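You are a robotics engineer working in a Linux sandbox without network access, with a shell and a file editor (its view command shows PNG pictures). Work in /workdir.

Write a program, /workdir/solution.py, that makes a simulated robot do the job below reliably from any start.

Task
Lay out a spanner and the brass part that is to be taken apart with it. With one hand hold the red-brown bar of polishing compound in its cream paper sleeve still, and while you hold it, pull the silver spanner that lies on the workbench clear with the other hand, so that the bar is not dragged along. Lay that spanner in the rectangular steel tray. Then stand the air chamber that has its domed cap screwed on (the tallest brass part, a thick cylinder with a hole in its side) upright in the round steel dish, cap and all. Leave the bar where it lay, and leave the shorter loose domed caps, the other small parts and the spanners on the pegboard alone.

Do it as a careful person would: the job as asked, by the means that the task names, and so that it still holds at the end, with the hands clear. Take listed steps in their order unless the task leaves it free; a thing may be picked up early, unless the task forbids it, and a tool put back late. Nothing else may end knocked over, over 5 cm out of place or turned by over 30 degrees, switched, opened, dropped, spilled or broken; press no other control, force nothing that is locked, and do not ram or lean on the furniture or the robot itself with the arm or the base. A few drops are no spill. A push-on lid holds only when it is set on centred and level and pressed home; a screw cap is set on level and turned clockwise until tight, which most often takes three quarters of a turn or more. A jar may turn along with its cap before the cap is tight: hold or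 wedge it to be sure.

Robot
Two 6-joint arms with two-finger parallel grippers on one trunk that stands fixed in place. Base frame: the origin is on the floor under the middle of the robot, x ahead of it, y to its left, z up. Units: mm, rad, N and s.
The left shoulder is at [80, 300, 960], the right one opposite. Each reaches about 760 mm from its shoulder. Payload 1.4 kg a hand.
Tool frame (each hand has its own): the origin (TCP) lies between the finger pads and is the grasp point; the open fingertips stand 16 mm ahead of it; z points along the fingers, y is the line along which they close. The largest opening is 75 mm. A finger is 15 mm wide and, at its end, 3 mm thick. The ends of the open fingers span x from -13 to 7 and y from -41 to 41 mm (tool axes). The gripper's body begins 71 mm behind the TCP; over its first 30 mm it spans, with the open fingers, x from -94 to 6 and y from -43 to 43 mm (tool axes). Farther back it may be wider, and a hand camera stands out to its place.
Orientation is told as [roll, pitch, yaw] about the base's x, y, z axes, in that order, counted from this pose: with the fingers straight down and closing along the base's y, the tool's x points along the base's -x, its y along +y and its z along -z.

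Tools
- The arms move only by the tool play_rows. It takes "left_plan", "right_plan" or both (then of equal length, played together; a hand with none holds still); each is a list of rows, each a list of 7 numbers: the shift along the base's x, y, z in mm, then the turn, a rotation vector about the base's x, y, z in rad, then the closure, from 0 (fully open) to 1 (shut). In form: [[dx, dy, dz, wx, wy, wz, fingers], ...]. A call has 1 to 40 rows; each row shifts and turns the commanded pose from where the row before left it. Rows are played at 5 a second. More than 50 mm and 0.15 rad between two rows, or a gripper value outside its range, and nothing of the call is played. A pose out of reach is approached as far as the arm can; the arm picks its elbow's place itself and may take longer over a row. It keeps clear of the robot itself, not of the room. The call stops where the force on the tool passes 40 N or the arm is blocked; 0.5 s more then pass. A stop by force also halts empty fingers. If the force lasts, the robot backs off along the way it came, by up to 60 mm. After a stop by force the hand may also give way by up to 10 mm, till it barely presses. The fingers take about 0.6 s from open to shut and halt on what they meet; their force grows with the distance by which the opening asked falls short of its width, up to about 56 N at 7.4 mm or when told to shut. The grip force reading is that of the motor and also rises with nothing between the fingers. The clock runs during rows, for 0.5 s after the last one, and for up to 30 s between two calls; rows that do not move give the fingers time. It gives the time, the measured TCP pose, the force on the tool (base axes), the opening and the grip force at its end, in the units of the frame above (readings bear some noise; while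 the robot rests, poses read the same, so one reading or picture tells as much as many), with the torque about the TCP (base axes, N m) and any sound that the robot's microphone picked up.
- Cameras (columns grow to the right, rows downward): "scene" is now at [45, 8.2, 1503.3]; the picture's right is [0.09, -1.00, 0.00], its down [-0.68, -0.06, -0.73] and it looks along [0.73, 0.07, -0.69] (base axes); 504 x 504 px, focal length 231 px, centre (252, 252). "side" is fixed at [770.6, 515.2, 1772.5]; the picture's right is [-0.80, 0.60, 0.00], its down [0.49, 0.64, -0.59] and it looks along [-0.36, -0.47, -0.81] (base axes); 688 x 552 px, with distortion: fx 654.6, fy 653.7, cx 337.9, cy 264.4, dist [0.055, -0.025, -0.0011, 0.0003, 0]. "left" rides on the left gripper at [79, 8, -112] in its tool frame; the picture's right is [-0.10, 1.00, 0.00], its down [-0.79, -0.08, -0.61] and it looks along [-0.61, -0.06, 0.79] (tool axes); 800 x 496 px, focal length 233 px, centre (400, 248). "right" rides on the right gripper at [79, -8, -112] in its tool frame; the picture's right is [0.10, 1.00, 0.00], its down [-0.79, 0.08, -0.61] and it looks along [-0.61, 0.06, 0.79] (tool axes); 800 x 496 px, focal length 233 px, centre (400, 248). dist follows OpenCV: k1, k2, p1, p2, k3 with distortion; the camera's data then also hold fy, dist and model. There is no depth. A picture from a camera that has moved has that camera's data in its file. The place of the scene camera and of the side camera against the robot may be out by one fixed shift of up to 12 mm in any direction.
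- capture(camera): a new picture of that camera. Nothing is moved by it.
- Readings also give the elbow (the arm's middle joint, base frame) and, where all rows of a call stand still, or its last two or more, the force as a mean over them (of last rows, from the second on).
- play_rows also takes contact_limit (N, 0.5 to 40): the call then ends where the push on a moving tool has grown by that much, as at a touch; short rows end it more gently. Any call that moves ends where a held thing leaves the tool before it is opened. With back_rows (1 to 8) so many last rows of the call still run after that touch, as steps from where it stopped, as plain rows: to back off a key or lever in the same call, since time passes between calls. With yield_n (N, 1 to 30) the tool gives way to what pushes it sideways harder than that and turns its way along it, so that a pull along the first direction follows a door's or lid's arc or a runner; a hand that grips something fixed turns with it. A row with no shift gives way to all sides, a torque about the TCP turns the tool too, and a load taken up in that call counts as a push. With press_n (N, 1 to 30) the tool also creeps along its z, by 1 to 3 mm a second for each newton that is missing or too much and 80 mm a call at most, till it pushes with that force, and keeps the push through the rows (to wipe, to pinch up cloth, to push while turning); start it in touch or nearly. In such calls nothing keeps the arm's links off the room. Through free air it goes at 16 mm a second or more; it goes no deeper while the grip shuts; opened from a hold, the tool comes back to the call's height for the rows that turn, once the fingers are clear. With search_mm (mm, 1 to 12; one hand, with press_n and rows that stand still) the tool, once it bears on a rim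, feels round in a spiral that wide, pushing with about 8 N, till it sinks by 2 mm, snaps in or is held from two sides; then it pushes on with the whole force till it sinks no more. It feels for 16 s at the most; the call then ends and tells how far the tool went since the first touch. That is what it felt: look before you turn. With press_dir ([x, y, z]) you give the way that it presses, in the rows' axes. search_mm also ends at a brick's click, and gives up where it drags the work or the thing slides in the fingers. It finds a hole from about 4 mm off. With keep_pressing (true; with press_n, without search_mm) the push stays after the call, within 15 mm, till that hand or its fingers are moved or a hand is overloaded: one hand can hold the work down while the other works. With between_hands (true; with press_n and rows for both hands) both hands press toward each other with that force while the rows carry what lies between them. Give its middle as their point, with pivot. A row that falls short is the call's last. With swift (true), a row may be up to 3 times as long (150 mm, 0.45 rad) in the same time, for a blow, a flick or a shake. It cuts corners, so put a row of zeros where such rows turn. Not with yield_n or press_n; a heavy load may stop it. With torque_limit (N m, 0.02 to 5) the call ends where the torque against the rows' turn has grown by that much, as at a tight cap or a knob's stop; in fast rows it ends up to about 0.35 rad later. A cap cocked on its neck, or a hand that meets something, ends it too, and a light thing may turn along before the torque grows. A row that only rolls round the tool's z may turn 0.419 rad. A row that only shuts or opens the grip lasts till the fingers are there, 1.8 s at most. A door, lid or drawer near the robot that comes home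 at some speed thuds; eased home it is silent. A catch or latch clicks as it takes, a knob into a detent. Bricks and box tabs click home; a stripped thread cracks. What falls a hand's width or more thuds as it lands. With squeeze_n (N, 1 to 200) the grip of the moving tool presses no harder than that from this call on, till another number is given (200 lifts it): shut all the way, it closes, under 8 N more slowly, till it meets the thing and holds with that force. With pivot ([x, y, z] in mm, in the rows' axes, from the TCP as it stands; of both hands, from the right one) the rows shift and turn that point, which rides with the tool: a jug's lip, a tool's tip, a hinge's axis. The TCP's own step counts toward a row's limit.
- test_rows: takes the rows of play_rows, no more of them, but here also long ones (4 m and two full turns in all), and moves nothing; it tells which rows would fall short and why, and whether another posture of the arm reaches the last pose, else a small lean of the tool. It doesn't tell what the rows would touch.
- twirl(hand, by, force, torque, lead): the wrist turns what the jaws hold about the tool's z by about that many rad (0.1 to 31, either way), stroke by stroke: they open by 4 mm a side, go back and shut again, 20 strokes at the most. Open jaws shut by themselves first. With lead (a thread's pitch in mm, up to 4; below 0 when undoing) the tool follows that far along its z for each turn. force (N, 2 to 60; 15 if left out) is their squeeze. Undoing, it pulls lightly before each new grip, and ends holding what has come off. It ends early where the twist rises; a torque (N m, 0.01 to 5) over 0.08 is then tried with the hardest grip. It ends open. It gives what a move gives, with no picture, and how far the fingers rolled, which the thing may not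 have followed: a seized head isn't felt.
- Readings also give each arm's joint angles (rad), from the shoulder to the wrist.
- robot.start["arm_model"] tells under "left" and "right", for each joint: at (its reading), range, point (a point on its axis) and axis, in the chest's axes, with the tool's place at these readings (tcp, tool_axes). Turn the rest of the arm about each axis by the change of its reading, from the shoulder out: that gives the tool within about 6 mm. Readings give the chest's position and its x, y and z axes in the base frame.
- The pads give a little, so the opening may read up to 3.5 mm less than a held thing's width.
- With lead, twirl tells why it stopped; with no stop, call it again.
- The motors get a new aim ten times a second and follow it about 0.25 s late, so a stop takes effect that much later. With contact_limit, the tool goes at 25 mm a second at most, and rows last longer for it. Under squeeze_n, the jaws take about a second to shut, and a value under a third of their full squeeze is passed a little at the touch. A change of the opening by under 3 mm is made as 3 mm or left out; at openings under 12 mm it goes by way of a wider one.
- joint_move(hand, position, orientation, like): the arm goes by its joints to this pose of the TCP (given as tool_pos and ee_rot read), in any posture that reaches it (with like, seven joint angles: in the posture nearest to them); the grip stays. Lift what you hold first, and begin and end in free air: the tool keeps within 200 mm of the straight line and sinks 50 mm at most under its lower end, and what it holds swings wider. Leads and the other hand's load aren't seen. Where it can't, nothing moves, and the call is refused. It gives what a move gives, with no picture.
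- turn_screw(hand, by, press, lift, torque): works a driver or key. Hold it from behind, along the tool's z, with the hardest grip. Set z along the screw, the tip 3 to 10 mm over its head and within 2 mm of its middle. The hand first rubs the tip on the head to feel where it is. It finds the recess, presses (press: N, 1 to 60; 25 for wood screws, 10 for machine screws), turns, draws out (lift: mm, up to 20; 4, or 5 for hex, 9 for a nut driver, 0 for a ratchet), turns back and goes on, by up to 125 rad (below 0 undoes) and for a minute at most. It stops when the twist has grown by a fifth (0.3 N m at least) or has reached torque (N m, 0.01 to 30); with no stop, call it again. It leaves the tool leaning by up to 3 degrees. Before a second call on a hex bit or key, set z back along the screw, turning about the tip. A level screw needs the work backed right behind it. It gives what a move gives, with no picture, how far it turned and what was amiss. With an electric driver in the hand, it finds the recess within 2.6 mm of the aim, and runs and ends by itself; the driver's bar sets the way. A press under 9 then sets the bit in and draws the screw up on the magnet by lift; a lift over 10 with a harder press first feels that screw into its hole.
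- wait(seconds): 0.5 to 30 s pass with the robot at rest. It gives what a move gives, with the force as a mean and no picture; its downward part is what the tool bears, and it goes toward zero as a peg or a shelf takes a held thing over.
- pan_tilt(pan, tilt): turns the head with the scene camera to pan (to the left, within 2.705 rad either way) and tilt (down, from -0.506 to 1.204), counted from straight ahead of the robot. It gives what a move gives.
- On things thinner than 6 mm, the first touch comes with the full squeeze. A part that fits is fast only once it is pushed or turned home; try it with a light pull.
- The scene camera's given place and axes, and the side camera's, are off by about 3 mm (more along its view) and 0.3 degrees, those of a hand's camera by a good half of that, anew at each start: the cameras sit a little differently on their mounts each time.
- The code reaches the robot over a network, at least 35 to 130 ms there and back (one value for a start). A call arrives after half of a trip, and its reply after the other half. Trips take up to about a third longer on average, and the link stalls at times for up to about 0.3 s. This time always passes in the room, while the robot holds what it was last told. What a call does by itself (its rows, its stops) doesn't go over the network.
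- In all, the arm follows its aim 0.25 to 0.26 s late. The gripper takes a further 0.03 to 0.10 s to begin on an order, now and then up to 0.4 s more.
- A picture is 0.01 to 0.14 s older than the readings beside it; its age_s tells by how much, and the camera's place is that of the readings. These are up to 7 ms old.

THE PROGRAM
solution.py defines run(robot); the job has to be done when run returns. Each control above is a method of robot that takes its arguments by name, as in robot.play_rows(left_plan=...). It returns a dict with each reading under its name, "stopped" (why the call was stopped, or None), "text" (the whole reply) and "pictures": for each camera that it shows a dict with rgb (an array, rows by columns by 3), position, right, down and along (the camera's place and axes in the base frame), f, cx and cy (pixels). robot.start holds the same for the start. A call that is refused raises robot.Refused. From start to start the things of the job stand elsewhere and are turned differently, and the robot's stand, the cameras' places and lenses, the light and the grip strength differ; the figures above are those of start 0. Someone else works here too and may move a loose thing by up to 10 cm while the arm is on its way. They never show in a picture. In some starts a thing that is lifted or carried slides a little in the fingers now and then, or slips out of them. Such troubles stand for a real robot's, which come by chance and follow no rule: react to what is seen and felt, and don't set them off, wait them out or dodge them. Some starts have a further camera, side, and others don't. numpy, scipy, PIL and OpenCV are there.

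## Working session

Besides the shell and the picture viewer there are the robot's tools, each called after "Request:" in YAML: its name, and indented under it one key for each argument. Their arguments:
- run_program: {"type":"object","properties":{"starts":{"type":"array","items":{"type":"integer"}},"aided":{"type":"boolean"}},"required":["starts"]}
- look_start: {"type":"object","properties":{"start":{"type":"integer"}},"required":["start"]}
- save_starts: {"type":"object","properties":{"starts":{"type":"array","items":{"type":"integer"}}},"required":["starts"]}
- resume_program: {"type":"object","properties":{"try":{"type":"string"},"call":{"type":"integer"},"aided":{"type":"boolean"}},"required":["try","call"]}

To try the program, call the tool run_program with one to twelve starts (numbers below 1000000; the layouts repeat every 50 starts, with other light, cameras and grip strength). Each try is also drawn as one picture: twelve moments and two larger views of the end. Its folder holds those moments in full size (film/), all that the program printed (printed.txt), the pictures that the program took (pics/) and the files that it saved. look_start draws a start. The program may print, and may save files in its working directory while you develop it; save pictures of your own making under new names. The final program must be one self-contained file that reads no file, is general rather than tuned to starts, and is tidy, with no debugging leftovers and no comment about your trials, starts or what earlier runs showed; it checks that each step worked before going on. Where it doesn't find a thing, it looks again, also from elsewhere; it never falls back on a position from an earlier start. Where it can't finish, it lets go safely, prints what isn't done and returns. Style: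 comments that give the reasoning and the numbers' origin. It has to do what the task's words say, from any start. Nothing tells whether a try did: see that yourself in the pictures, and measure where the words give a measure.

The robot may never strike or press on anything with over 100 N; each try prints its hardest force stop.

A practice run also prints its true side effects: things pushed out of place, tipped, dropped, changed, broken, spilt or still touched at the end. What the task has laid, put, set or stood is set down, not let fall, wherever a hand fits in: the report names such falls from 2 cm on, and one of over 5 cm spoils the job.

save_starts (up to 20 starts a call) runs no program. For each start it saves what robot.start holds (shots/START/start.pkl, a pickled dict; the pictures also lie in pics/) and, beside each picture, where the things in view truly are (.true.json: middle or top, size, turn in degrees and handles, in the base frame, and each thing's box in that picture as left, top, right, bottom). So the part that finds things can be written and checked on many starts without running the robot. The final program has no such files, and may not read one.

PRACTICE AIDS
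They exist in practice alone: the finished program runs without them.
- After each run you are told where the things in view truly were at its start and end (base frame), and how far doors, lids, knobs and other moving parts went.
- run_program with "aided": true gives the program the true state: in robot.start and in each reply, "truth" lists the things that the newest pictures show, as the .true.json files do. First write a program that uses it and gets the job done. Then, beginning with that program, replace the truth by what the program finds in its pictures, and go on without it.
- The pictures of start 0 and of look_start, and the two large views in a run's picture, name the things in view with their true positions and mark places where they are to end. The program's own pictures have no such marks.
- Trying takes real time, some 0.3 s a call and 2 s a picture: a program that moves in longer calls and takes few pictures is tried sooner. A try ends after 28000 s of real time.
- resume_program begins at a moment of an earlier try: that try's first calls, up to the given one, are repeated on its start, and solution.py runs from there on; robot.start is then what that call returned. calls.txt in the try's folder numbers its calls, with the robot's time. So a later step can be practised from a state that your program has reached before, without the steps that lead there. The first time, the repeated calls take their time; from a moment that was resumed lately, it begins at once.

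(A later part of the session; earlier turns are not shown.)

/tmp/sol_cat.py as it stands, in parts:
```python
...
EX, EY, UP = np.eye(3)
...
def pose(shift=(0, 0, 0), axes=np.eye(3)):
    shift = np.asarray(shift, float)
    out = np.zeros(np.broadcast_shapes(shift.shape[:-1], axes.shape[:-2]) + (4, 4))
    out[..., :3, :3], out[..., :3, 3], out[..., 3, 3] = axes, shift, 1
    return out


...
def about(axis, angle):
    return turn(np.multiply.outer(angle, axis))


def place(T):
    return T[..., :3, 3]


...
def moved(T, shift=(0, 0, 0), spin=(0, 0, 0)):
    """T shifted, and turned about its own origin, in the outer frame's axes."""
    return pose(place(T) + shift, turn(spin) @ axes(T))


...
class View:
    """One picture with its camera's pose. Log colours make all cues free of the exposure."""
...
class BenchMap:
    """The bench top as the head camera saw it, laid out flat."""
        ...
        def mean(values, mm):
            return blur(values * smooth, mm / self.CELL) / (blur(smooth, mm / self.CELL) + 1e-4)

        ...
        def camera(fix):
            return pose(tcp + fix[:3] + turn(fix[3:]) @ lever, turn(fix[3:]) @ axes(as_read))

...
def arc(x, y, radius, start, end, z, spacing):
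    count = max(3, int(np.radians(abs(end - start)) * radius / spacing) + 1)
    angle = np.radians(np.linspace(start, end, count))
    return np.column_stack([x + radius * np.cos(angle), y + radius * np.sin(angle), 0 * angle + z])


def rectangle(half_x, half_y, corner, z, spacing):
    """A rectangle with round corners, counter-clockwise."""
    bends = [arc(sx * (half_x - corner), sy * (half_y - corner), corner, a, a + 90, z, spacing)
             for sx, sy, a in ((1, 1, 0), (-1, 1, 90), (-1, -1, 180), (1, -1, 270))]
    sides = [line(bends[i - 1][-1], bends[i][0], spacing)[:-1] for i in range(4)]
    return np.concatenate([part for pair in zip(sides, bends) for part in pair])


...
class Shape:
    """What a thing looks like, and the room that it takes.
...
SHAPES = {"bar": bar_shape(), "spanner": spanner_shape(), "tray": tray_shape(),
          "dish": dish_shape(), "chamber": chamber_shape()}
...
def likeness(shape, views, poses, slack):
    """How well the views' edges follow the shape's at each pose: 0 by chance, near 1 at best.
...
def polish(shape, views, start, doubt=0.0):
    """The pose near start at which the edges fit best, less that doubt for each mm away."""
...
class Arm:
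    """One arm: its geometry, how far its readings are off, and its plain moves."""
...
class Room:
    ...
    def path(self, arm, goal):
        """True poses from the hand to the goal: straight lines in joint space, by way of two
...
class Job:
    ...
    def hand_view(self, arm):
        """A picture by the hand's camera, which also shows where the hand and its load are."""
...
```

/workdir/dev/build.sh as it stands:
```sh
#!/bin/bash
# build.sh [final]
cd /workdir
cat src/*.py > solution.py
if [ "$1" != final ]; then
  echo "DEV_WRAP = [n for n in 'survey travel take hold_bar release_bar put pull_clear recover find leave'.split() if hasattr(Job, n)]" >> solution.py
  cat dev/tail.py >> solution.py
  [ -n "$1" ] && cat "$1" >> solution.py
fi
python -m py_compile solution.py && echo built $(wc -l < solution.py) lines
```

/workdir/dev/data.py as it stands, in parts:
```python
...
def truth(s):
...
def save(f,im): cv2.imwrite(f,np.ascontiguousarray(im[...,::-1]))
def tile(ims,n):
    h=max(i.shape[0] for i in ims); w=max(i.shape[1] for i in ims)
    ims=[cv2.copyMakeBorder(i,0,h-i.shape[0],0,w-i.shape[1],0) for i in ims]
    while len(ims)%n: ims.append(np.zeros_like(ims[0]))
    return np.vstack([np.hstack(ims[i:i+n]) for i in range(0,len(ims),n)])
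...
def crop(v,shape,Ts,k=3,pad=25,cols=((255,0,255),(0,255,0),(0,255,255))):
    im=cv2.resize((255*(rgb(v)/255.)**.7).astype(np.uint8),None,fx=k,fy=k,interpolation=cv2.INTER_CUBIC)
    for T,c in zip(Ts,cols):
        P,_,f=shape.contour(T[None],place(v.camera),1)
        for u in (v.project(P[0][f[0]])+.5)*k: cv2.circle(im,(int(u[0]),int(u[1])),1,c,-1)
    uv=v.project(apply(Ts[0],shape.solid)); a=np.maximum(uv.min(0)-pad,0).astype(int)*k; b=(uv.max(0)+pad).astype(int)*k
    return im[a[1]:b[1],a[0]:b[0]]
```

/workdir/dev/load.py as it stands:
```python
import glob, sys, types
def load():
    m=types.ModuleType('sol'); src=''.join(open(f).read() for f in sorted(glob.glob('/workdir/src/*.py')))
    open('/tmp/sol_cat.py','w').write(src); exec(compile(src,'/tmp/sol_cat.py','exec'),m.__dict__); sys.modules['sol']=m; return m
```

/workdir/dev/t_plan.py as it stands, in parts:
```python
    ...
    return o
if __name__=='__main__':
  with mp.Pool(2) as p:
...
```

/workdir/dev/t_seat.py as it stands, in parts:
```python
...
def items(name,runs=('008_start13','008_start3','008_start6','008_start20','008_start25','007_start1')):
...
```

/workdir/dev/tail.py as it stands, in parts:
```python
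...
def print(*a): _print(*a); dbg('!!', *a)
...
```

```bash
cd /workdir; cat dev/lg.sh dev/sum.sh dev/vs.py dev/replay.py dev/states.py
```

```text
#!/bin/bash
# lg.sh RUNDIR : condensed log
grep -v '^   #' /workdir/runs/$1*/log.txt | cut -c1-${2:-190}
#!/bin/bash
# sum.sh RUN : only the notable lines
for d in /workdir/runs/$1*; do echo "== ${d##*/}"; grep -h '^!!\|  grip \|Traceback\|Error\|^done\|stopped' $d/log.txt | cut -c1-120 | tr '\n' '|' | sed 's/  */ /g; s/Done: the spanner lies in the tray and the chamber stands in the dish/OK/'; echo; done
# vs.py run [numbers...] : tile views
import sys,glob,cv2,numpy as np
d=glob.glob('/workdir/runs/'+sys.argv[1]+'*')[0]
fs=[d+'/v%03d.png'%int(n) for n in sys.argv[2:]] or sorted(glob.glob(d+'/v*.png'))
ims=[cv2.imread(f) for f in fs]; n=2 if len(ims)<=6 else 3
if n==3: ims=[cv2.resize(i,None,fx=.66,fy=.66,interpolation=cv2.INTER_AREA) for i in ims]
n=min(n,len(ims))
while len(ims)%n: ims.append(ims[0]*0)
cv2.imwrite('/tmp/o.png',np.vstack([np.hstack(ims[i:i+n]) for i in range(0,len(ims),n)]))
# replay.py RUN... : re-run each run's own solution against its recorded replies; dump the state before each hand view
import sys,os,glob,pickle,copy,types,io,contextlib,numpy as np
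def replay(d):
    src=open(d+'/solution.py').read().split('DEV_WRAP =')[0]
    m=types.ModuleType('m'); exec(src,m.__dict__)
    C=pickle.load(open(d+'/calls.pkl','rb')); st=dict(i=0); out=[]
    class R:
        start=C[0][2]
        class Refused(Exception): pass
        def __getattr__(s,n):
            def g(**k):
                st['i']+=1; c=C[st['i']]; assert c[0]==n,(st['i'],c[0],n); return c[2]
            return g
    hv=m.Job.hand_view; lk=m.Job.look
    def snap(job): return dict(things=copy.deepcopy(job.things),arms={a.hand:{k:copy.deepcopy(getattr(a,k)) for k in 'shift spin read opening load seat first_seat'.split()} for a in job.arms})
    def hv2(job,arm):
        s=dict(n=st['i']+1,hand=arm.hand,before=snap(job),name=st.pop('name',None)); v=hv(job,arm); s['after']=snap(job); out.append(s); st['job']=job; return v
    def lk2(job,arm,name): st['name']=name; return lk(job,arm,name)
    m.Job.hand_view=hv2; m.Job.look=lk2
    with contextlib.redirect_stdout(io.StringIO()): m.run(R())
    pickle.dump(out,open(d+'/states.pkl','wb')); print(d,len(out),st['i'],len(C))
for a in sys.argv[1:]:
    for d in sorted(glob.glob('/workdir/runs/'+a+'*')):
        if not os.path.exists(d+'/states.pkl'): replay(d)
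from data import *
import sol,copy
def runs(*pats):
    for p in pats:
        for d in sorted(glob.glob('/workdir/runs/'+p+'*')):
            if glob.glob(d+'/states.pkl'): yield Run(d)
class Run:
    def __init__(s,d):
        s.d=d; s.tag=d.split('/')[-1]; s.C=pickle.load(open(d+'/calls.pkl','rb')); s.S=pickle.load(open(d+'/states.pkl','rb'))
        class R:
            start=s.C[0][2]
            def capture(_,camera): return s.C[s.n][2]
        s.job=Job(R()); s.n=next(i for i,c in enumerate(s.C) if c[0]=='capture'); s.scene=s.job.capture('scene'); s.job.bench=BenchMap(s.scene)
        T0={}
        for c in s.C[:s.S[2]['n']]:
            for t in c[2].get('truth') or []: T0.setdefault(t['name'],t)
        th=s.S[2]['before']['things']; s.marks=[(np.array(T0[N[n]]['centre'][:2]),place(th[n])[:2]-T0[N[n]]['centre'][:2]) for n in th if N[n] in T0]
    def offset(s,p):
        w=np.array([1/(np.linalg.norm(a-p[:2])**2+60**2) for a,_ in s.marks]); return np.r_[w@np.array([b for _,b in s.marks])/w.sum(),0]
    def set(s,st,when='before'):
        s.n=st['n']; s.job.things.clear(); s.job.things.update(copy.deepcopy(st[when]['things']))
        for a in s.job.arms: a.__dict__.update(copy.deepcopy(st[when]['arms'][a.hand]))
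        return next(a for a in s.job.arms if a.hand==st['hand'])
    def true(s,name):
        for i in range(s.n,-1,-1):
            for t in s.C[i][2].get('truth') or []:
                if t['name']==N[name]: return t
    def err(s,name,T):
        t=s.true(name); c=np.array(t['centre']); loc={'chamber':21,'spanner':4,'bar':13,'tray':11,'dish':21}[name]
        e=(T@[0,0,loc,1])[:3]-c-s.offset(c)
        per=np.degrees(SHAPES[name].period); dy=(np.degrees(np.arctan2(T[1,0],T[0,0]))-t['yaw']+per/2)%per-per/2 if per else 0
        return np.r_[e,dy,np.degrees(np.arccos(min(1,T[2,2])))-t['tilt']]
```

```bash
cd /workdir; grep -v '^   #' runs/014_start58/log.txt | cut -c1-200 | head -120
```

```text
   0s survey 
   8s find {'bar': <<run_path>. [<<run_path>.View ob
   8s travel left [ 430.  300. 1100.]
  10s travel right [ 430. -300. 1100.]
  view #9 l m0.81 [ 1.5  3.3 -1.6] [-2.5 -0.1  5.2]
  view #10 r m0.77 [-6.  -5.8 -5.6] [-1.6  3.5 -0.1]
  found bar [595.2 -84.5 880. ] y106 t0 edge 0.67 score 0.67 true [594. -82. 893.] y106 t0
  found spanner [409.  -76.3 880. ] y-99 t0 edge 0.59 score 0.59 true [411. -76. 884.] y-98 t1
  found tray [ 511.4 -304.5  880. ] y88 t0 edge 0.56 score 0.56 true [ 533. -304.  891.] y88 t0
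  found dish [439.8 179.5 880. ] y0 t0 edge 0.57 score 0.49 true [438. 177. 901.] y178 t0
  found chamber [550.4 140.7 880. ] y0 t0 edge 0.42 score 0.30 true [550. 140. 901.] y-90 t0
  48s hold_bar 
  58s take left bar 637
  grip u24 z31 yaw180 tilt18 pitch40
  65s travel left [556.9 -36.2 968.4]
  view #13 l m0.57 [-1.5  2.6 -5.1] [-2.8  1.8  4.6]
  look bar [595.3 -84.1 880. ] y106 t0 edge 0.60 col 0.99 free 1.00 true [594. -82. 893.] y106 t0
  descended to +23.5 (until 24), off line 0.3
  view #17 l m0.55 [-3.4  7.7 -2.8] [-2.9  2.   3.8]
  look bar [593.9 -83.8 880. ] y106 t0 edge 0.51 col 0.99 free 1.00 true [594. -82. 893.] y106 t0
  descended to +1.0 (until 0), off line 3.9
  gripped 39.1
  88s take right spanner 2065
  grip u0 z17 yaw180 tilt0 pitch24
  91s travel right [406.  -95.1 951.3]
  view #27 r m0.42 [  4.3 -12.2  -0.4] [ 0.3  3.6 -0.3]
  look spanner [410.4 -63.4 880. ] y-99 t0 edge 0.55 col 0.86 free 1.00 true [411. -76. 884.] y-98 t1
  descended to +22.7 (until 24), off line 1.0
  view #32 r m0.30 [  4.3 -12.2  -0.4] [ 0.3  3.6 -0.3]
  look spanner [411. -61. 880.] y-100 t0 edge 0.52 col 0.62 free 1.00 true [411. -76. 884.] y-98 t1
  descended to +23.3 (until -12), off line 2.9
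!! Trying again: the fingers don't get down to the spanner.
 116s recover spanner the fingers don't ge
 120s find ['spanner', 'tray', 
 120s travel right [ 430. -300. 1100.]
  view #43 r m0.75 [-5.4 -5.  -6. ] [-1.7  3.5  0.2]
  found spanner [410.1 -75.7 880. ] y-98 t0 edge 0.62 score 0.62 true [411. -76. 884.] y-98 t1
  found tray [ 511.5 -304.1  880. ] y88 t0 edge 0.57 score 0.57 true [ 533. -304.  891.] y88 t0
  found dish [ 532.  -301.2  880. ] y0 t0 edge 0.30 score 0.30 true [438. 177. 901.] y178 t0
  MISSING chamber [550.4 140.7 880. ] y0 t0 edge 0.06 score 0.00 true [550. 140. 901.] y-90 t0
```

```bash
cd /workdir; ls runs/014_start58 runs/014_start58/pics | head -50; cat dev/data.py; cat dev/core.py | head -20; ls dev/sol* 2>/dev/null
```

```text
runs/014_start58:
calls.txt
film
film.png
log.txt
pics
printed.txt
solution.py

runs/014_start58/pics:
000_left.json
000_left.png
000_right.json
000_right.png
000_scene.json
000_scene.png
000_side.json
000_side.png
007_scene.json
007_scene.png
011_left.json
011_left.png
012_right.json
012_right.png
016_left.json
016_left.png
021_left.json
021_left.png
034_right.json
034_right.png
040_right.json
040_right.png
052_scene.json
052_scene.png
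053_right.json
053_right.png
import sys,time,pickle,json; sys.path.insert(0,'/workdir/dev')
from load import load; load()
from sol import *
np.set_printoptions(precision=2,suppress=True,linewidth=190)
N={'bar':'bar of polishing compound','spanner':'13 mm spanner','tray':'steel parts tray','dish':'steel parts dish','chamber':'air chamber'}
def truth(s):
    T={}
    for c in ('scene','left','right','side'):
        try:
            for t in json.load(open(f'/workdir/shots/{s%50}/pics/000_{c}.true.json'))['things']: T.setdefault(t['name'],t)
        except FileNotFoundError: pass
    out={}
    for n,k in N.items():
        t=T.get(k) or T.get({'tray':'parts tray','dish':'dish'}.get(n)); c=t.get('centre') or t['top']
        out[n]=pose((c[0],c[1],BENCH),about(UP,np.radians(t['yaw'])))
    return out
def save(f,im): cv2.imwrite(f,np.ascontiguousarray(im[...,::-1]))
def tile(ims,n):
    h=max(i.shape[0] for i in ims); w=max(i.shape[1] for i in ims)
    ims=[cv2.copyMakeBorder(i,0,h-i.shape[0],0,w-i.shape[1],0) for i in ims]
    while len(ims)%n: ims.append(np.zeros_like(ims[0]))
    return np.vstack([np.hstack(ims[i:i+n]) for i in range(0,len(ims),n)])
def rgb(v): return np.clip(np.exp(v.log)-8,0,255).astype(np.uint8)
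def draw(im,v,shape,T,col=(255,0,255),k=1):
    P,_,f=shape.contour(T[None],place(v.camera),1)
    for u in (v.project(P[0][f[0]])+.5)*k:
        if 0<=u[0]<im.shape[1] and 0<=u[1]<im.shape[0]: im[int(u[1]),int(u[0])]=col
def views(s):
    L=pickle.load(open(f'/workdir/runs/005_start{s}/log.pkl','rb'))
    v0=View(L[0]); v0.tag='scene'; M=BenchMap(v0); out=[v0]
    for c in L[2:]:
        v=View(c); v.tag=c['tag']; v.cam=c['cam']; m=np.ones(v.free.shape,np.uint8)
        cv2.fillPoly(m,[np.array([[335,200],[350,200],[350,330],[455,330],[455,200],[475,200],[600,320],[530,496],[280,496],[200,330]])],0); v.free*=m
        v.fix,v.match=M.register(v,np.array(c['read'][c['cam']+'_tool_pos'])); out.append(v)
    return M,out
import glob
def runviews(run):
    d=glob.glob('/workdir/runs/'+run+'*')[0]; C=pickle.load(open(d+'/calls.pkl','rb')); out={}
    for r in pickle.load(open(d+'/views.pkl','rb')):
        rep=C[r['n']][2]; cam=C[r['n']][1]['camera']; v=View(rep['pictures'][cam]); v.as_read=v.camera; v.camera=r['camera']; v.free=np.float32(r['free']); v.tcp=r['tcp']; v.held=r['held']; v.found=r['found']; v.truth={t['name']:t for t in rep.get('truth') or []}; v.cam=cam; v.n=r['n']; out[r['n']]=v
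    return C,out
def crop(v,shape,Ts,k=3,pad=25,cols=((255,0,255),(0,255,0),(0,255,255))):
    im=cv2.resize((255*(rgb(v)/255.)**.7).astype(np.uint8),None,fx=k,fy=k,interpolation=cv2.INTER_CUBIC)
    for T,c in zip(Ts,cols):
        P,_,f=shape.contour(T[None],place(v.camera),1)
        for u in (v.project(P[0][f[0]])+.5)*k: cv2.circle(im,(int(u[0]),int(u[1])),1,c,-1)
    uv=v.project(apply(Ts[0],shape.solid)); a=np.maximum(uv.min(0)-pad,0).astype(int)*k; b=(uv.max(0)+pad).astype(int)*k
    return im[a[1]:b[1],a[0]:b[0]]
import numpy as np, pickle
from scipy.spatial.transform import Rotation as Rot
np.set_printoptions(precision=3,suppress=True,linewidth=170)
R0=np.diag([-1.,1.,-1.])
UP=np.array([0,0,1.])
def unit(v): return v/np.linalg.norm(v,axis=-1,keepdims=True)
def rpy2R(r): return Rot.from_euler('xyz',r).as_matrix()@R0
def R2rpy(R): return Rot.from_matrix(R@R0.T).as_euler('xyz')
def rv(v): return Rot.from_rotvec(v).as_matrix()
def log(R): return Rot.from_matrix(R).as_rotvec()
class Kin:
    # own angles: yaw, shoulder, elbow, wrist pitch, wrist yaw, roll
    L2,L3,B3,L4,L6,X6=264.,np.hypot(245,60),np.arctan2(60,245),74.,166.2,44.
    LO=np.array([-2.58,-1.536,0.035,-1.536,-1.536,-2.059]); HI=np.array([2.58,2.059,3.054,1.536,1.536,2.059])
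    def __init__(s,hand): s.base=np.array([60.,300. if hand=='left' else -300.,960.]); s.hand=hand
    def ik(s,p,R):
        x,z=R[...,0],R[...,2]
        W=p-s.X6*x-s.L6*z-s.base
        yaw=np.arctan2(W[...,1],W[...,0])
        e=np.stack([np.cos(yaw),np.sin(yaw),0*yaw],-1); n=np.cross(UP,e)
```

```bash
cd /workdir; cat dev/load.py; dev/build.sh; cat > dev/t_58.py <<'E'
from data import *
from PIL import Image
d='/workdir/runs/014_start58/pics/'
ims=[]
for f,box in (('007_scene',None),('012_right',None)):
    im=np.array(Image.open(d+f+'.png').convert('RGB')); j=json.load(open(d+f+'.json')); j['rgb']=im
    print({k:v for k,v in j.items() if k!='rgb'})
    v=View(j)
    T=pose((511.4,-304.5,880),about(UP,np.radians(88))); T2=pose((533,-304,880),about(UP,np.radians(88)))
    ims.append(crop(v,SHAPES['tray'],[T,T2],k=5,pad=25))
save('/tmp/o.png',tile(ims,2))
E
cd dev; export OMP_NUM_THREADS=1 OPENBLAS_NUM_THREADS=1; python t_58.py
```

```text
import glob, sys, types
def load():
    m=types.ModuleType('sol'); src=''.join(open(f).read() for f in sorted(glob.glob('/workdir/src/*.py')))
    open('/tmp/sol_cat.py','w').write(src); exec(compile(src,'/tmp/sol_cat.py','exec'),m.__dict__); sys.modules['sol']=m; return m
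built 1601 lines
{'position': [56.7, -0.1, 1533.2], 'right': [-0.0016, -1.0, 0.0], 'down': [-0.4343, 0.0007, -0.9008], 'along': [0.9008, -0.0014, -0.4343], 'f': 194.2, 'cx': 252.0, 'cy': 252.0, 'age_s': 0.131}
{'position': [307.1, -306.8, 1161.8], 'right': [-0.0765, 0.9963, -0.0393], 'down': [0.3922, 0.0664, 0.9175], 'along': [0.9167, 0.0548, -0.3958], 'f': 233.4, 'cx': 400.0, 'cy': 248.0, 'age_s': 0.12}
```

View /tmp/o.png

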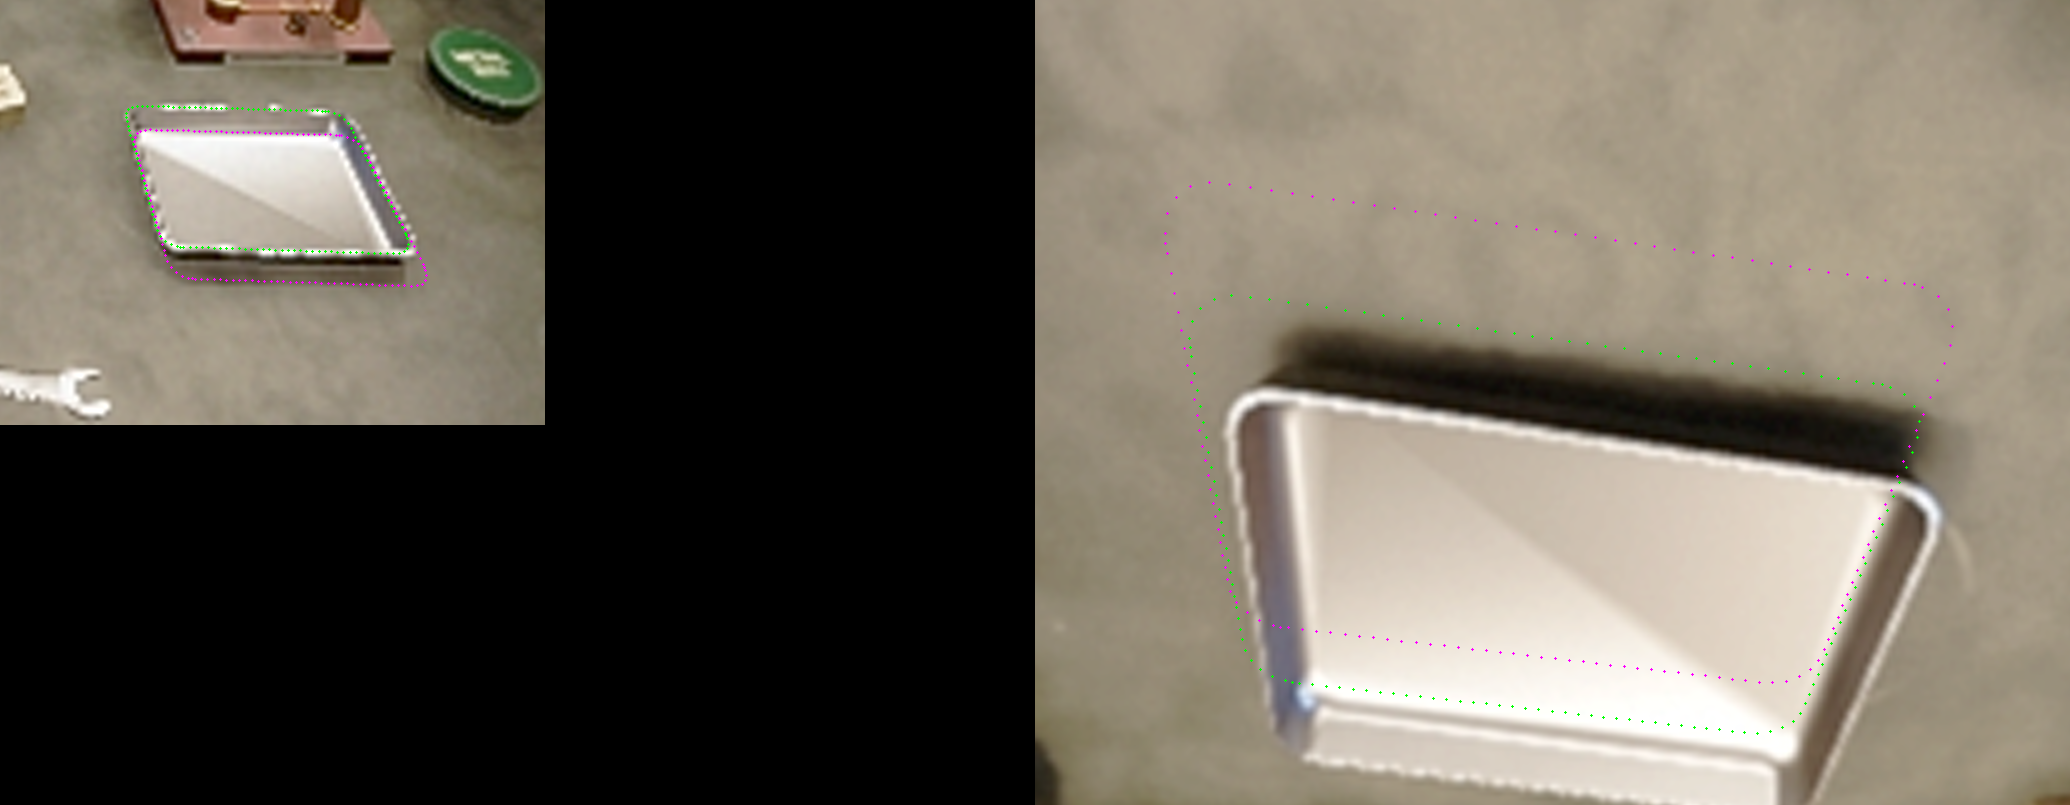

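```bash
cd /workdir; grep 'hand' runs/014_start58/log.txt | cut -c1-330 | head; grep -h "hand" runs/01[234]*/log.txt | grep -o "{'[a-z]* hand[^}]*}" | sed 's/[0-9.]\+/N/g' | sort | uniq -c | sort -rn | head; cat runs/015_start58/printed.txt | head -40 | cut -c1-250
```

```text
   #35 r n3 d[  1.8   4.9 -10.8] -> [403.2 -63.6 920. ] F[-0.7 -1.   0.6] op47.9 g0  {'right hand out of reach, approached as far as the arm can': 'row 1 (row 1: the arm would meet the other arm; short by 6.0 mm and 0.0 rad)'}
   #36 r n3 d[  1.8   4.9 -10.8] -> [403.2 -63.6 920. ] F[-0.4 -0.1  1.2] op47.9 g0  {'right hand out of reach, approached as far as the arm can': 'row 1 (row 1: the arm would meet the other arm; short by 6.0 mm and 0.0 rad)'}
   #37 r n3 d[  1.8   4.9 -10.8] -> [403.2 -63.6 920. ] F[-1.3 -0.8  1.2] op47.9 g0  {'right hand out of reach, approached as far as the arm can': 'row 1 (row 1: the arm would meet the other arm; short by 6.0 mm and 0.0 rad)'}
      3 {'right hand out of reach, approached as far as the arm can': 'row N (row N: the arm would meet the other arm; short by N mm and N rad)'}
right hand would fall short: row 1 (row 1: the arm would meet the other arm; short by 5.0 mm and 0.0 rad; no clear posture reaches the last pose from here; it does with the tool turned by [0.122, 0.209, 0.087] rad about the base axes) ['stopped', 'te
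right hand would fall short: row 1 (row 1: the arm would meet the other arm; short by 53.0 mm and 0.052 rad; no clear posture reaches the last pose from here; it does with the tool turned by [0.209, -0.087, 0.122] rad about the base axes) ['stopped',
every row is in reach ['stopped', 'text', 'every row is in reach', 'truth', 'pictures']
right hand would fall short: row 1 (row 1: the arm would meet the other arm; short by 39.0 mm and 0.07 rad; no clear posture reaches the last pose from here; it does with the tool turned by [0.244, 0.087, 0.035] rad about the base axes) ['stopped', '
```

```bash
cd /workdir; dev/lg.sh 014_start61 170 | head -90
```

```text
   0s survey 
   9s find {'bar': <<run_path>. [<<run_path>.View ob
   9s travel left [ 430.  300. 1100.]
  12s travel right [ 430. -300. 1100.]
  view #9 l m0.76 [ 1.4 14.8  2.1] [ 2.   1.9 -4.7]
  view #10 r m0.77 [0.8 6.1 0.4] [ 1.2  0.4 -3.6]
  found bar [583.7  -3.5 880. ] y115 t0 edge 0.69 score 0.69 true [580. -12. 893.] y116 t0
  found spanner [421.  51. 880.] y-176 t0 edge 0.62 score 0.60 true [418.  41. 884.] y-176 t1
  found tray [ 474.9 -235.3  880. ] y44 t0 edge 0.68 score 0.65 true [ 473. -245.  891.] y44 t0
  found dish [505.3 406.8 880. ] y0 t0 edge 0.54 score 0.43 true [503. 393. 901.] y13 t0
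  found chamber [553.3 201.4 880. ] y0 t0 edge 0.44 score 0.35 true [550. 190. 901.] y-90 t0
  43s hold_bar 
  49s take left bar 795
  grip u48 z25 yaw180 tilt-6 pitch40
  54s travel left [555.9  72.2 965.6]
  view #13 l m0.47 [ 7.2 19.5 -0. ] [ 2.4  0.2 -4.3]
  look bar [583.5  -3.6 880. ] y116 t0 edge 0.62 col 1.00 free 1.00 true [580. -12. 893.] y116 t0
  descended to +24.7 (until 24), off line 1.0
  view #18 l m0.37 [ 7.2 19.5 -0. ] [ 2.4  0.2 -4.3]
  look bar [585.4  -5.6 880. ] y115 t0 edge 0.53 col 0.99 free 1.00 true [580. -12. 893.] y116 t0
  descended to -0.6 (until 0), off line 1.8
  gripped 35.9
  82s take right spanner 2120
  grip u0 z17 yaw-172 tilt0 pitch40
  85s travel right [392.8  45.  948.4]
  view #26 r m0.51 [ 2.2  9.  -3.8] [ 0.2 -0.9 -3.3]
  look spanner [419.4  52.1 880. ] y-176 t0 edge 0.42 col 0.81 free 1.00 true [418.  41. 884.] y-176 t1
  descended to +22.1 (until 24), off line 0.8
  view #31 r m0.41 [ 1.4 11.7 -4. ] [ 0.  -0.9 -3.4]
  look spanner [562.2  49.7 880. ] y88 t0 edge 0.45 col 0.50 free 0.83 true [418.  41. 884.] y-176 t1
!! Trying again: the spanner has moved.
 100s recover spanner the spanner has move
 107s find ['spanner', 'tray', 
 107s travel right [ 430. -300. 1100.]
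  view #37 r m0.75 [1.7 6.8 0.6] [ 1.   0.6 -3.5]
  found spanner [424.8  51.2 880. ] y-176 t0 edge 0.60 score 0.58 true [418.  41. 884.] y-176 t1
  found tray [ 473.3 -237.4  880. ] y44 t0 edge 0.72 score 0.72 true [ 473. -245.  891.] y44 t0
  found dish [ 455.  -223.8  880. ] y0 t0 edge 0.31 score 0.29 true [503. 393. 901.] y13 t0
  MISSING chamber [553.3 201.4 880. ] y0 t0 edge 0.11 score 0.00 true [550. 190. 901.] y-90 t0
 126s take right spanner 2120
  grip u0 z17 yaw-172 tilt0 pitch40
 134s travel right [396.6  45.3 948.4]
  view #40 r m0.51 [ 2.4  8.6 -3.3] [ 0.4 -0.8 -3.2]
  look spanner [420.1  51.4 880. ] y-177 t0 edge 0.42 col 0.81 free 1.00 true [418.  41. 884.] y-176 t1
  descended to +25.3 (until 24), off line 1.9
  view #43 r m0.40 [ 1.3 11.5 -4. ] [ 0.  -0.8 -3.2]
  look spanner [419.   52.8 880. ] y-176 t0 edge 0.38 col 0.73 free 1.00 true [418.  41. 884.] y-176 t1
  descended to -2.1 (until -12), off line 0.8
  gripped 12.5
 170s pull_clear right
 187s put right
  view #60 r m0.52 [ 2.7  8.1 -4.2] [ 0.5 -0.5 -3. ] load spanner [431.6  60.9 922.9] y-166 t3 sc 0.43 slip [-8.4  1.3  9.7] 1 true [428.  49. 926.] y-167 t2
 191s travel right [ 469.4 -239.6  950. ]
  view #62 r m0.56 [ 1.8  7.  -0.8] [ 1.8  0.6 -3.1] load spanner [ 475.9 -235.9  958.3] y-166 t3 sc 0.59 slip [-9.8  1.4  8.8] -1 true [ 471. -245.  960.] y-167 t1
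  look tray [ 475.6 -236.9  880. ] y45 t0 edge 0.65 col 0.00 free 0.54 true [ 473. -245.  891.] y44 t0
  descended to +30.5 (until 30), off line 0.9
  view #67 r m0.46 [ 2.4  5.1 -0.9] [ 1.7  0.7 -3.3] load spanner [ 470.6 -238.9  915.2] y-166 t2 sc 0.42 slip [-5.9  1.8  4.7] 1 true [ 471. -247.  916.] y-166 t2
  look tray [ 475.4 -237.9  880. ] y44 t0 edge 0.65 col 1.00 free 0.61 true [ 473. -245.  891.] y44 t0
  descended to +2.4 (until -15), off line 5.1
  view #74 r m0.63 [ 2.5  8.1 -0.9] [ 1.7  0.5 -4.1] load spanner [ 480.8 -233.2  886.4] y-167 t2 sc 0.00 slip [-5.9  1.8  4.7] 1 true [ 481. -244.  888.] y-167 t1
  view #79 r m0.48 [ 1.7  7.  -1.3] [ 1.9  0.8 -3.1]
  look spanner [ 482.  -236.3  886.8] y-168 t1 edge 0.48 col 0.79 free 0.68 true [ 481. -244.  888.] y-167 t1
 386s travel right [ 430. -300. 1100.]
 389s release_bar 
 395s travel left [ 430.  300. 1100.]
 397s find []
 397s travel left [ 430.  300. 1100.]
 397s travel right [ 430. -300. 1100.]
  view #86 l m0.79 [ 1.4 13.3  1.6] [ 2.1  2.  -5. ]
  view #87 r m0.76 [1.2 8.  0.5] [ 1.3  0.4 -3.3]
  found bar [584.2  -4.  880. ] y116 t0 edge 0.70 score 0.70 true [580. -12. 893.] y116 t0
  found tray [ 479.2 -235.7  880. ] y43 t0 edge 0.67 score 0.61 true [ 477. -245.  891.] y43 t0
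  found dish [505.3 406.6 880. ] y0 t0 edge 0.50 score 0.40 true [503. 393. 901.] y13 t0
  found chamber [553.3 200.5 880. ] y0 t0 edge 0.43 score 0.34 true [550. 190. 901.] y-90 t0
 406s take left chamber 52
  grip u4 z28 yaw30 tilt0 pitch30
 410s travel left [530.2 187.1 994.9]
  view #90 l m0.83 [-0.9 16.   1.2] [ 1.5  3.9 -4.7]
  look chamber [553.5 200.5 880. ] y0 t0 edge 0.47 col 0.94 free 1.00 true [550. 190. 901.] y-90 t0
  descended to +25.4 (until 24), off line 0.9
  view #96 l m0.65 [-2.5 13.4  0.8] [ 1.8  4.  -4.7]
  look chamber [552.8 201.4 880. ] y0 t0 edge 0.56 col 0.63 free 1.00 true [550. 190. 901.] y-90 t0
  descended to -1.1 (until 0), off line 0.1
  gripped 30.0
 441s put left
  view #105 l m0.73 [-1.8 14.   0.2] [ 1.7  4.  -4.9] load chamber [551.  200.1 934.1] y-14 t1 sc 0.36 slip [ 1.7 -1.5 -2.1] -0 true [550. 189. 954.] y-90 t1
 443s travel left [505.6 408.5 976.8]
  view #107 l m0.62 [ 6.2 10.1  0.4] [ 1.3 -0.3 -4.4] load chamber [515.9 405.2 963.5] y174 t5 sc 0.40 slip [ 2.9 -1.9 -5.4] -1 true [514. 391. 982.] y-165 t4
  look dish [505.8 405.2 880. ] y0 t0 edge 0.61 col 0.70 free 0.75 true [503. 393. 901.] y13 t0
  descended to +38.6 (until 40), off line 0.9
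```

```bash
cd /workdir/dev; export OMP_NUM_THREADS=1 OPENBLAS_NUM_THREADS=1; ls ../runs/01[1-4]*/{calls,states}.pkl; (python replay.py 014_start51 014_start54 014_start55 > /tmp/r1.txt 2>&1 &) ; timeout 560 python replay.py 014_start57 014_start61; cat /tmp/r1.txt
```

```text
../runs/012_start12/calls.pkl
../runs/012_start12/states.pkl
../runs/013_start0/calls.pkl
../runs/013_start0/states.pkl
../runs/013_start10/calls.pkl
../runs/013_start10/states.pkl
../runs/013_start13/calls.pkl
../runs/013_start13/states.pkl
../runs/013_start17/calls.pkl
../runs/013_start17/states.pkl
../runs/013_start23/calls.pkl
../runs/013_start23/states.pkl
../runs/014_start51/calls.pkl
../runs/014_start54/calls.pkl
../runs/014_start55/calls.pkl
../runs/014_start57/calls.pkl
../runs/014_start61/calls.pkl
/workdir/runs/014_start57 20 103 104
/workdir/runs/014_start61 23 124 125
```

```bash
cd /workdir; dev/lg.sh 014_start55 170 | sed -n 10,45p
```

```text
  found dish [499.8 339.5 880. ] y0 t0 edge 0.53 score 0.45 true [495. 343. 901.] y-85 t0
  found chamber [552.5 182.6 880. ] y0 t0 edge 0.33 score 0.24 true [550. 190. 901.] y-90 t0
  48s hold_bar 
  58s take left bar 553
  grip u24 z22 yaw-0 tilt0 pitch40
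  63s travel left [550.4  99.7 962.8]
  view #13 l m0.45 [1.8 2.2 1.7] [1.6 3.8 0.6]
  look bar [554.3  93.3 880. ] y-61 t0 edge 0.40 col 0.99 free 1.00 true [552.  99. 893.] y-62 t0
  descended to +23.7 (until 24), off line 5.6
  view #17 l m0.21 [1.8 2.2 1.7] [1.6 3.8 0.6]
  look bar [431.8 109.7 880. ] y-109 t0 edge 0.27 col 0.40 free 0.49 true [552.  99. 893.] y-62 t0
!! Trying again: the bar has moved.
  76s recover spanner the bar has moved
  81s find ['spanner', 'tray', 
  81s travel left [ 430.  300. 1100.]
  83s travel right [ 430. -300. 1100.]
  view #23 l m0.79 [-0.9 -3.1 -0.9] [1.6 2.1 0.3]
  view #24 r m0.80 [ -4.1 -12.7   7.3] [ 1.  -2.   1.6]
  found bar [554.3  92.3 880. ] y-62 t0 edge 0.65 score 0.65 true [552.  99. 893.] y-62 t0
  found spanner [427.5  64.2 880. ] y72 t0 edge 0.55 score 0.55 true [426.  71. 884.] y73 t1
  found tray [ 428.6 -127.4  880. ] y7 t0 edge 0.53 score 0.53 true [ 430. -122.  891.] y7 t0
  found dish [499.8 339.5 880. ] y0 t0 edge 0.52 score 0.46 true [495. 343. 901.] y-85 t0
  found chamber [552.5 182.6 880. ] y0 t0 edge 0.34 score 0.24 true [550. 190. 901.] y-90 t0
  92s hold_bar 
  94s take left bar 382
  grip u0 z22 yaw-0 tilt0 pitch30
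  98s travel left [542.3 114.7 965.1]
  view #27 l m0.50 [ 2.1 -1.6  2. ] [2.  2.8 0.4]
  look bar [554.8  91.9 880. ] y-61 t0 edge 0.56 col 1.00 free 1.00 true [552.  99. 893.] y-62 t0
  descended to +25.1 (until 24), off line 0.9
  view #31 l m0.38 [ 2.1 -1.6  2. ] [2.  2.8 0.4]
  look bar [554.6  87.  880. ] y-61 t0 edge 0.38 col 0.90 free 1.00 true [552.  99. 893.] y-62 t0
  descended to +2.0 (until 0), off line 1.5
  gripped 35.9
 123s take right spanner 1282
  grip u-15 z17 yaw-0 tilt0 pitch32
```

```bash
cd /workdir/dev; python vs.py 014_start55 13 17 27 31; cat /tmp/r1.txt
```

```text
(no output)
```

View /tmp/o.png

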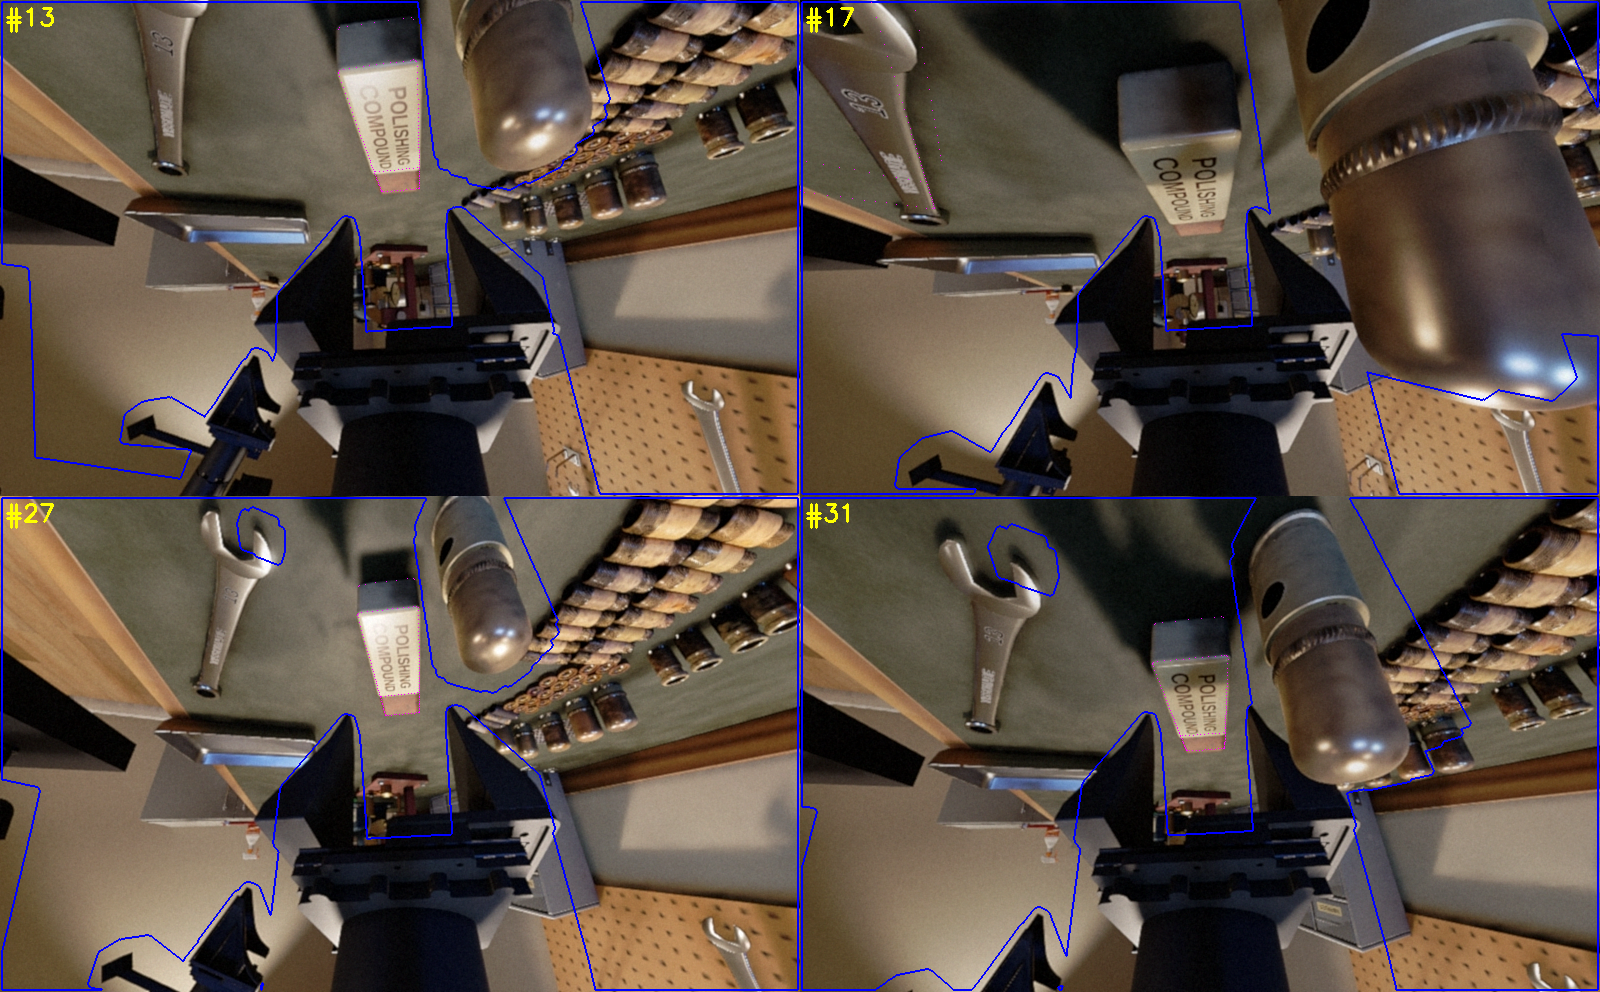

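```bash
cd /workdir/dev; export OMP_NUM_THREADS=1 OPENBLAS_NUM_THREADS=1; cat /tmp/r1.txt; cat > surveys.py <<'E'
# cache of survey views (scene + two lookouts), registered; from any run's pics
from data import *
from PIL import Image
import os,re
def pic(f):
    j=json.load(open(f[:-4]+'.json')); j['rgb']=np.array(Image.open(f).convert('RGB')); return j
def build(d):
    fs=sorted(f for f in glob.glob(d+'/pics/*.png') if not os.path.basename(f).startswith('000'))[:3]
    if [f.split('_')[-1] for f in fs]!=['scene.png','left.png','right.png']: return None
    class R:
        start=pickle.load(open('/workdir/shots/0/start.pkl','rb'))
        def capture(s,camera): return {'pictures':{camera:pic(fs[['scene','left','right'].index(camera)])}}
    job=Job(R()); v=job.capture('scene'); job.bench=BenchMap(v); out=[v]
    for arm in job.arms:
        mount=np.linalg.inv(Arm(R(),arm.hand).read)@View(R.start['pictures'][arm.hand]).camera
        arm.read=job.capture(arm.hand).camera@np.linalg.inv(mount)
    out+=[job.hand_view(a) for a in job.arms]
    return [dict(f=f,camera=v.camera,free=np.packbits(v.free>0),ground=np.float16(v.ground[::4,::4])) for f,v in zip(fs,out)]
def load_survey(d):
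    c='/workdir/dev/cache/'+d.split('/')[-1]+'.pkl'
    if not os.path.exists(c): os.makedirs('/workdir/dev/cache',exist_ok=True); pickle.dump(build(d),open(c,'wb'))
    L=pickle.load(open(c,'rb'))
    if L is None: return None
    out=[]
    for r in L:
        v=View(pic(r['f'])); v.camera=r['camera']; v.free=np.float32(np.unpackbits(r['free'])[:v.free.size].reshape(v.free.shape))
        v.ground=cv2.resize(np.float32(r['ground']),(350,760)); out.append(v)
    return out
def surveys(*pats):
    for p in pats:
        for d in sorted(glob.glob('/workdir/runs/'+p+'*')):
            V=load_survey(d)
            if V: yield d.split('/')[-1],V,truth(int(d.split('start')[-1]))
if __name__=='__main__':
    for tag,V,T in surveys(*sys.argv[1:]): print(tag,end=' ',flush=True)
E
time python surveys.py 008 009 011 013 014
```

```text
008_start10 008_start13 008_start20 008_start25 008_start3 008_start6 013_start0 013_start10 013_start13 013_start17 013_start23 014_start51 014_start52 014_start54 014_start55 014_start57 014_start58 014_start59 014_start61 
real	0m41.874s
user	0m36.871s
sys	0m1.007s
```

```bash
cd /workdir/dev; export OMP_NUM_THREADS=1 OPENBLAS_NUM_THREADS=1; ls ../runs/014*/states.pkl; pgrep -fa replay; cat > t_tray.py <<'E'
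from surveys import *
data=[]
for tag,V,T in surveys('008','013','014'):
    row={}
    for n in ('tray','dish'):
        # start from truth shifted by the scene offset seen at the bar
        b=polish(SHAPES['bar'],V,T['bar']); off=place(b.pose)-place(T['bar'])
        row[n]=polish(SHAPES[n],V,moved(T[n],off),0.005).pose
    data.append((V,row))
def mk(line_): 
    return Shape([],[],SHAPES['tray'].solid,np.pi,feet=[line_])
for n,f in (('tray',lambda i,z: rectangle(84.5-i,57-i,max(13-i,3),z,4)),('dish',lambda i,z: arc(0,0,74.5-i,0,360,z,4))):
  for kind,rev in (('outer foot',1),('inner floor',-1)):
    print(n,kind)
    ins=np.arange(0,13,1.) if n=='tray' else np.arange(0,26,2.)
    print('   ',ins)
    for z in ((0,1,2,3,4,6) if n=='tray' else (0,2,4,8,12,14)):
        print(z,np.array([np.mean([likeness(mk(f(i,z)[::rev]),V,r[n][None],.25)[0] for V,r in data]) for i in ins]))
E
python t_tray.py
```

```text
../runs/014_start51/states.pkl
../runs/014_start54/states.pkl
../runs/014_start55/states.pkl
../runs/014_start57/states.pkl
../runs/014_start61/states.pkl
tray outer foot
    [ 0.  1.  2.  3.  4.  5.  6.  7.  8.  9. 10. 11. 12.]
0 [0.48 0.51 0.52 0.52 0.51 0.53 0.57 0.57 0.55 0.56 0.58 0.59 0.56]
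1 [0.47 0.5  0.51 0.52 0.52 0.54 0.57 0.55 0.54 0.56 0.58 0.59 0.56]
2 [0.47 0.49 0.51 0.52 0.53 0.55 0.55 0.53 0.54 0.57 0.59 0.6  0.56]
3 [0.46 0.49 0.51 0.52 0.53 0.53 0.52 0.51 0.55 0.59 0.61 0.61 0.56]
4 [0.46 0.48 0.5  0.52 0.51 0.5  0.5  0.53 0.58 0.62 0.63 0.61 0.55]
6 [0.41 0.44 0.49 0.51 0.49 0.5  0.55 0.6  0.63 0.64 0.63 0.58 0.5 ]
tray inner floor
    [ 0.  1.  2.  3.  4.  5.  6.  7.  8.  9. 10. 11. 12.]
0 [0.48 0.5  0.52 0.53 0.53 0.52 0.5  0.46 0.4  0.34 0.28 0.24 0.2 ]
1 [0.47 0.5  0.52 0.54 0.54 0.54 0.53 0.5  0.44 0.38 0.31 0.27 0.23]
2 [0.45 0.49 0.52 0.55 0.56 0.56 0.56 0.53 0.48 0.42 0.35 0.3  0.26]
3 [0.44 0.47 0.51 0.55 0.57 0.57 0.58 0.57 0.53 0.47 0.39 0.33 0.28]
4 [0.42 0.45 0.49 0.54 0.57 0.58 0.6  0.59 0.57 0.52 0.45 0.38 0.32]
6 [0.35 0.4  0.45 0.5  0.54 0.57 0.6  0.61 0.6  0.59 0.55 0.5  0.44]
dish outer foot
    [ 0.  2.  4.  6.  8. 10. 12. 14. 16. 18. 20. 22. 24.]
0 [0.3  0.28 0.28 0.27 0.26 0.26 0.28 0.31 0.33 0.3  0.28 0.24 0.21]
2 [0.29 0.27 0.26 0.26 0.25 0.26 0.29 0.34 0.34 0.29 0.27 0.23 0.2 ]
4 [0.27 0.26 0.26 0.25 0.24 0.26 0.31 0.35 0.33 0.29 0.26 0.22 0.19]
8 [0.25 0.24 0.24 0.23 0.23 0.29 0.37 0.38 0.34 0.29 0.23 0.18 0.13]
12 [0.22 0.21 0.21 0.22 0.3  0.4  0.41 0.37 0.3  0.22 0.16 0.1  0.04]
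14 [ 0.2   0.2   0.21  0.26  0.36  0.42  0.39  0.35  0.27  0.19  0.13  0.06 -0.01]
dish inner floor
    [ 0.  2.  4.  6.  8. 10. 12. 14. 16. 18. 20. 22. 24.]
0 [ 0.31  0.31  0.28  0.24  0.18  0.12  0.05  0.   -0.04 -0.07 -0.09 -0.1  -0.11]
2 [ 0.29  0.34  0.33  0.3   0.24  0.16  0.09  0.02 -0.03 -0.07 -0.09 -0.1  -0.11]
4 [ 0.24  0.33  0.36  0.35  0.3   0.22  0.13  0.06 -0.01 -0.06 -0.09 -0.11 -0.11]
8 [ 0.16  0.21  0.32  0.39  0.41  0.37  0.26  0.14  0.06 -0.01 -0.07 -0.1  -0.12]
12 [ 0.1   0.12  0.18  0.28  0.4   0.46  0.43  0.28  0.17  0.06 -0.01 -0.06 -0.1 ]
14 [ 0.09  0.1   0.13  0.21  0.32  0.43  0.48  0.37  0.24  0.13  0.03 -0.04 -0.08]
```

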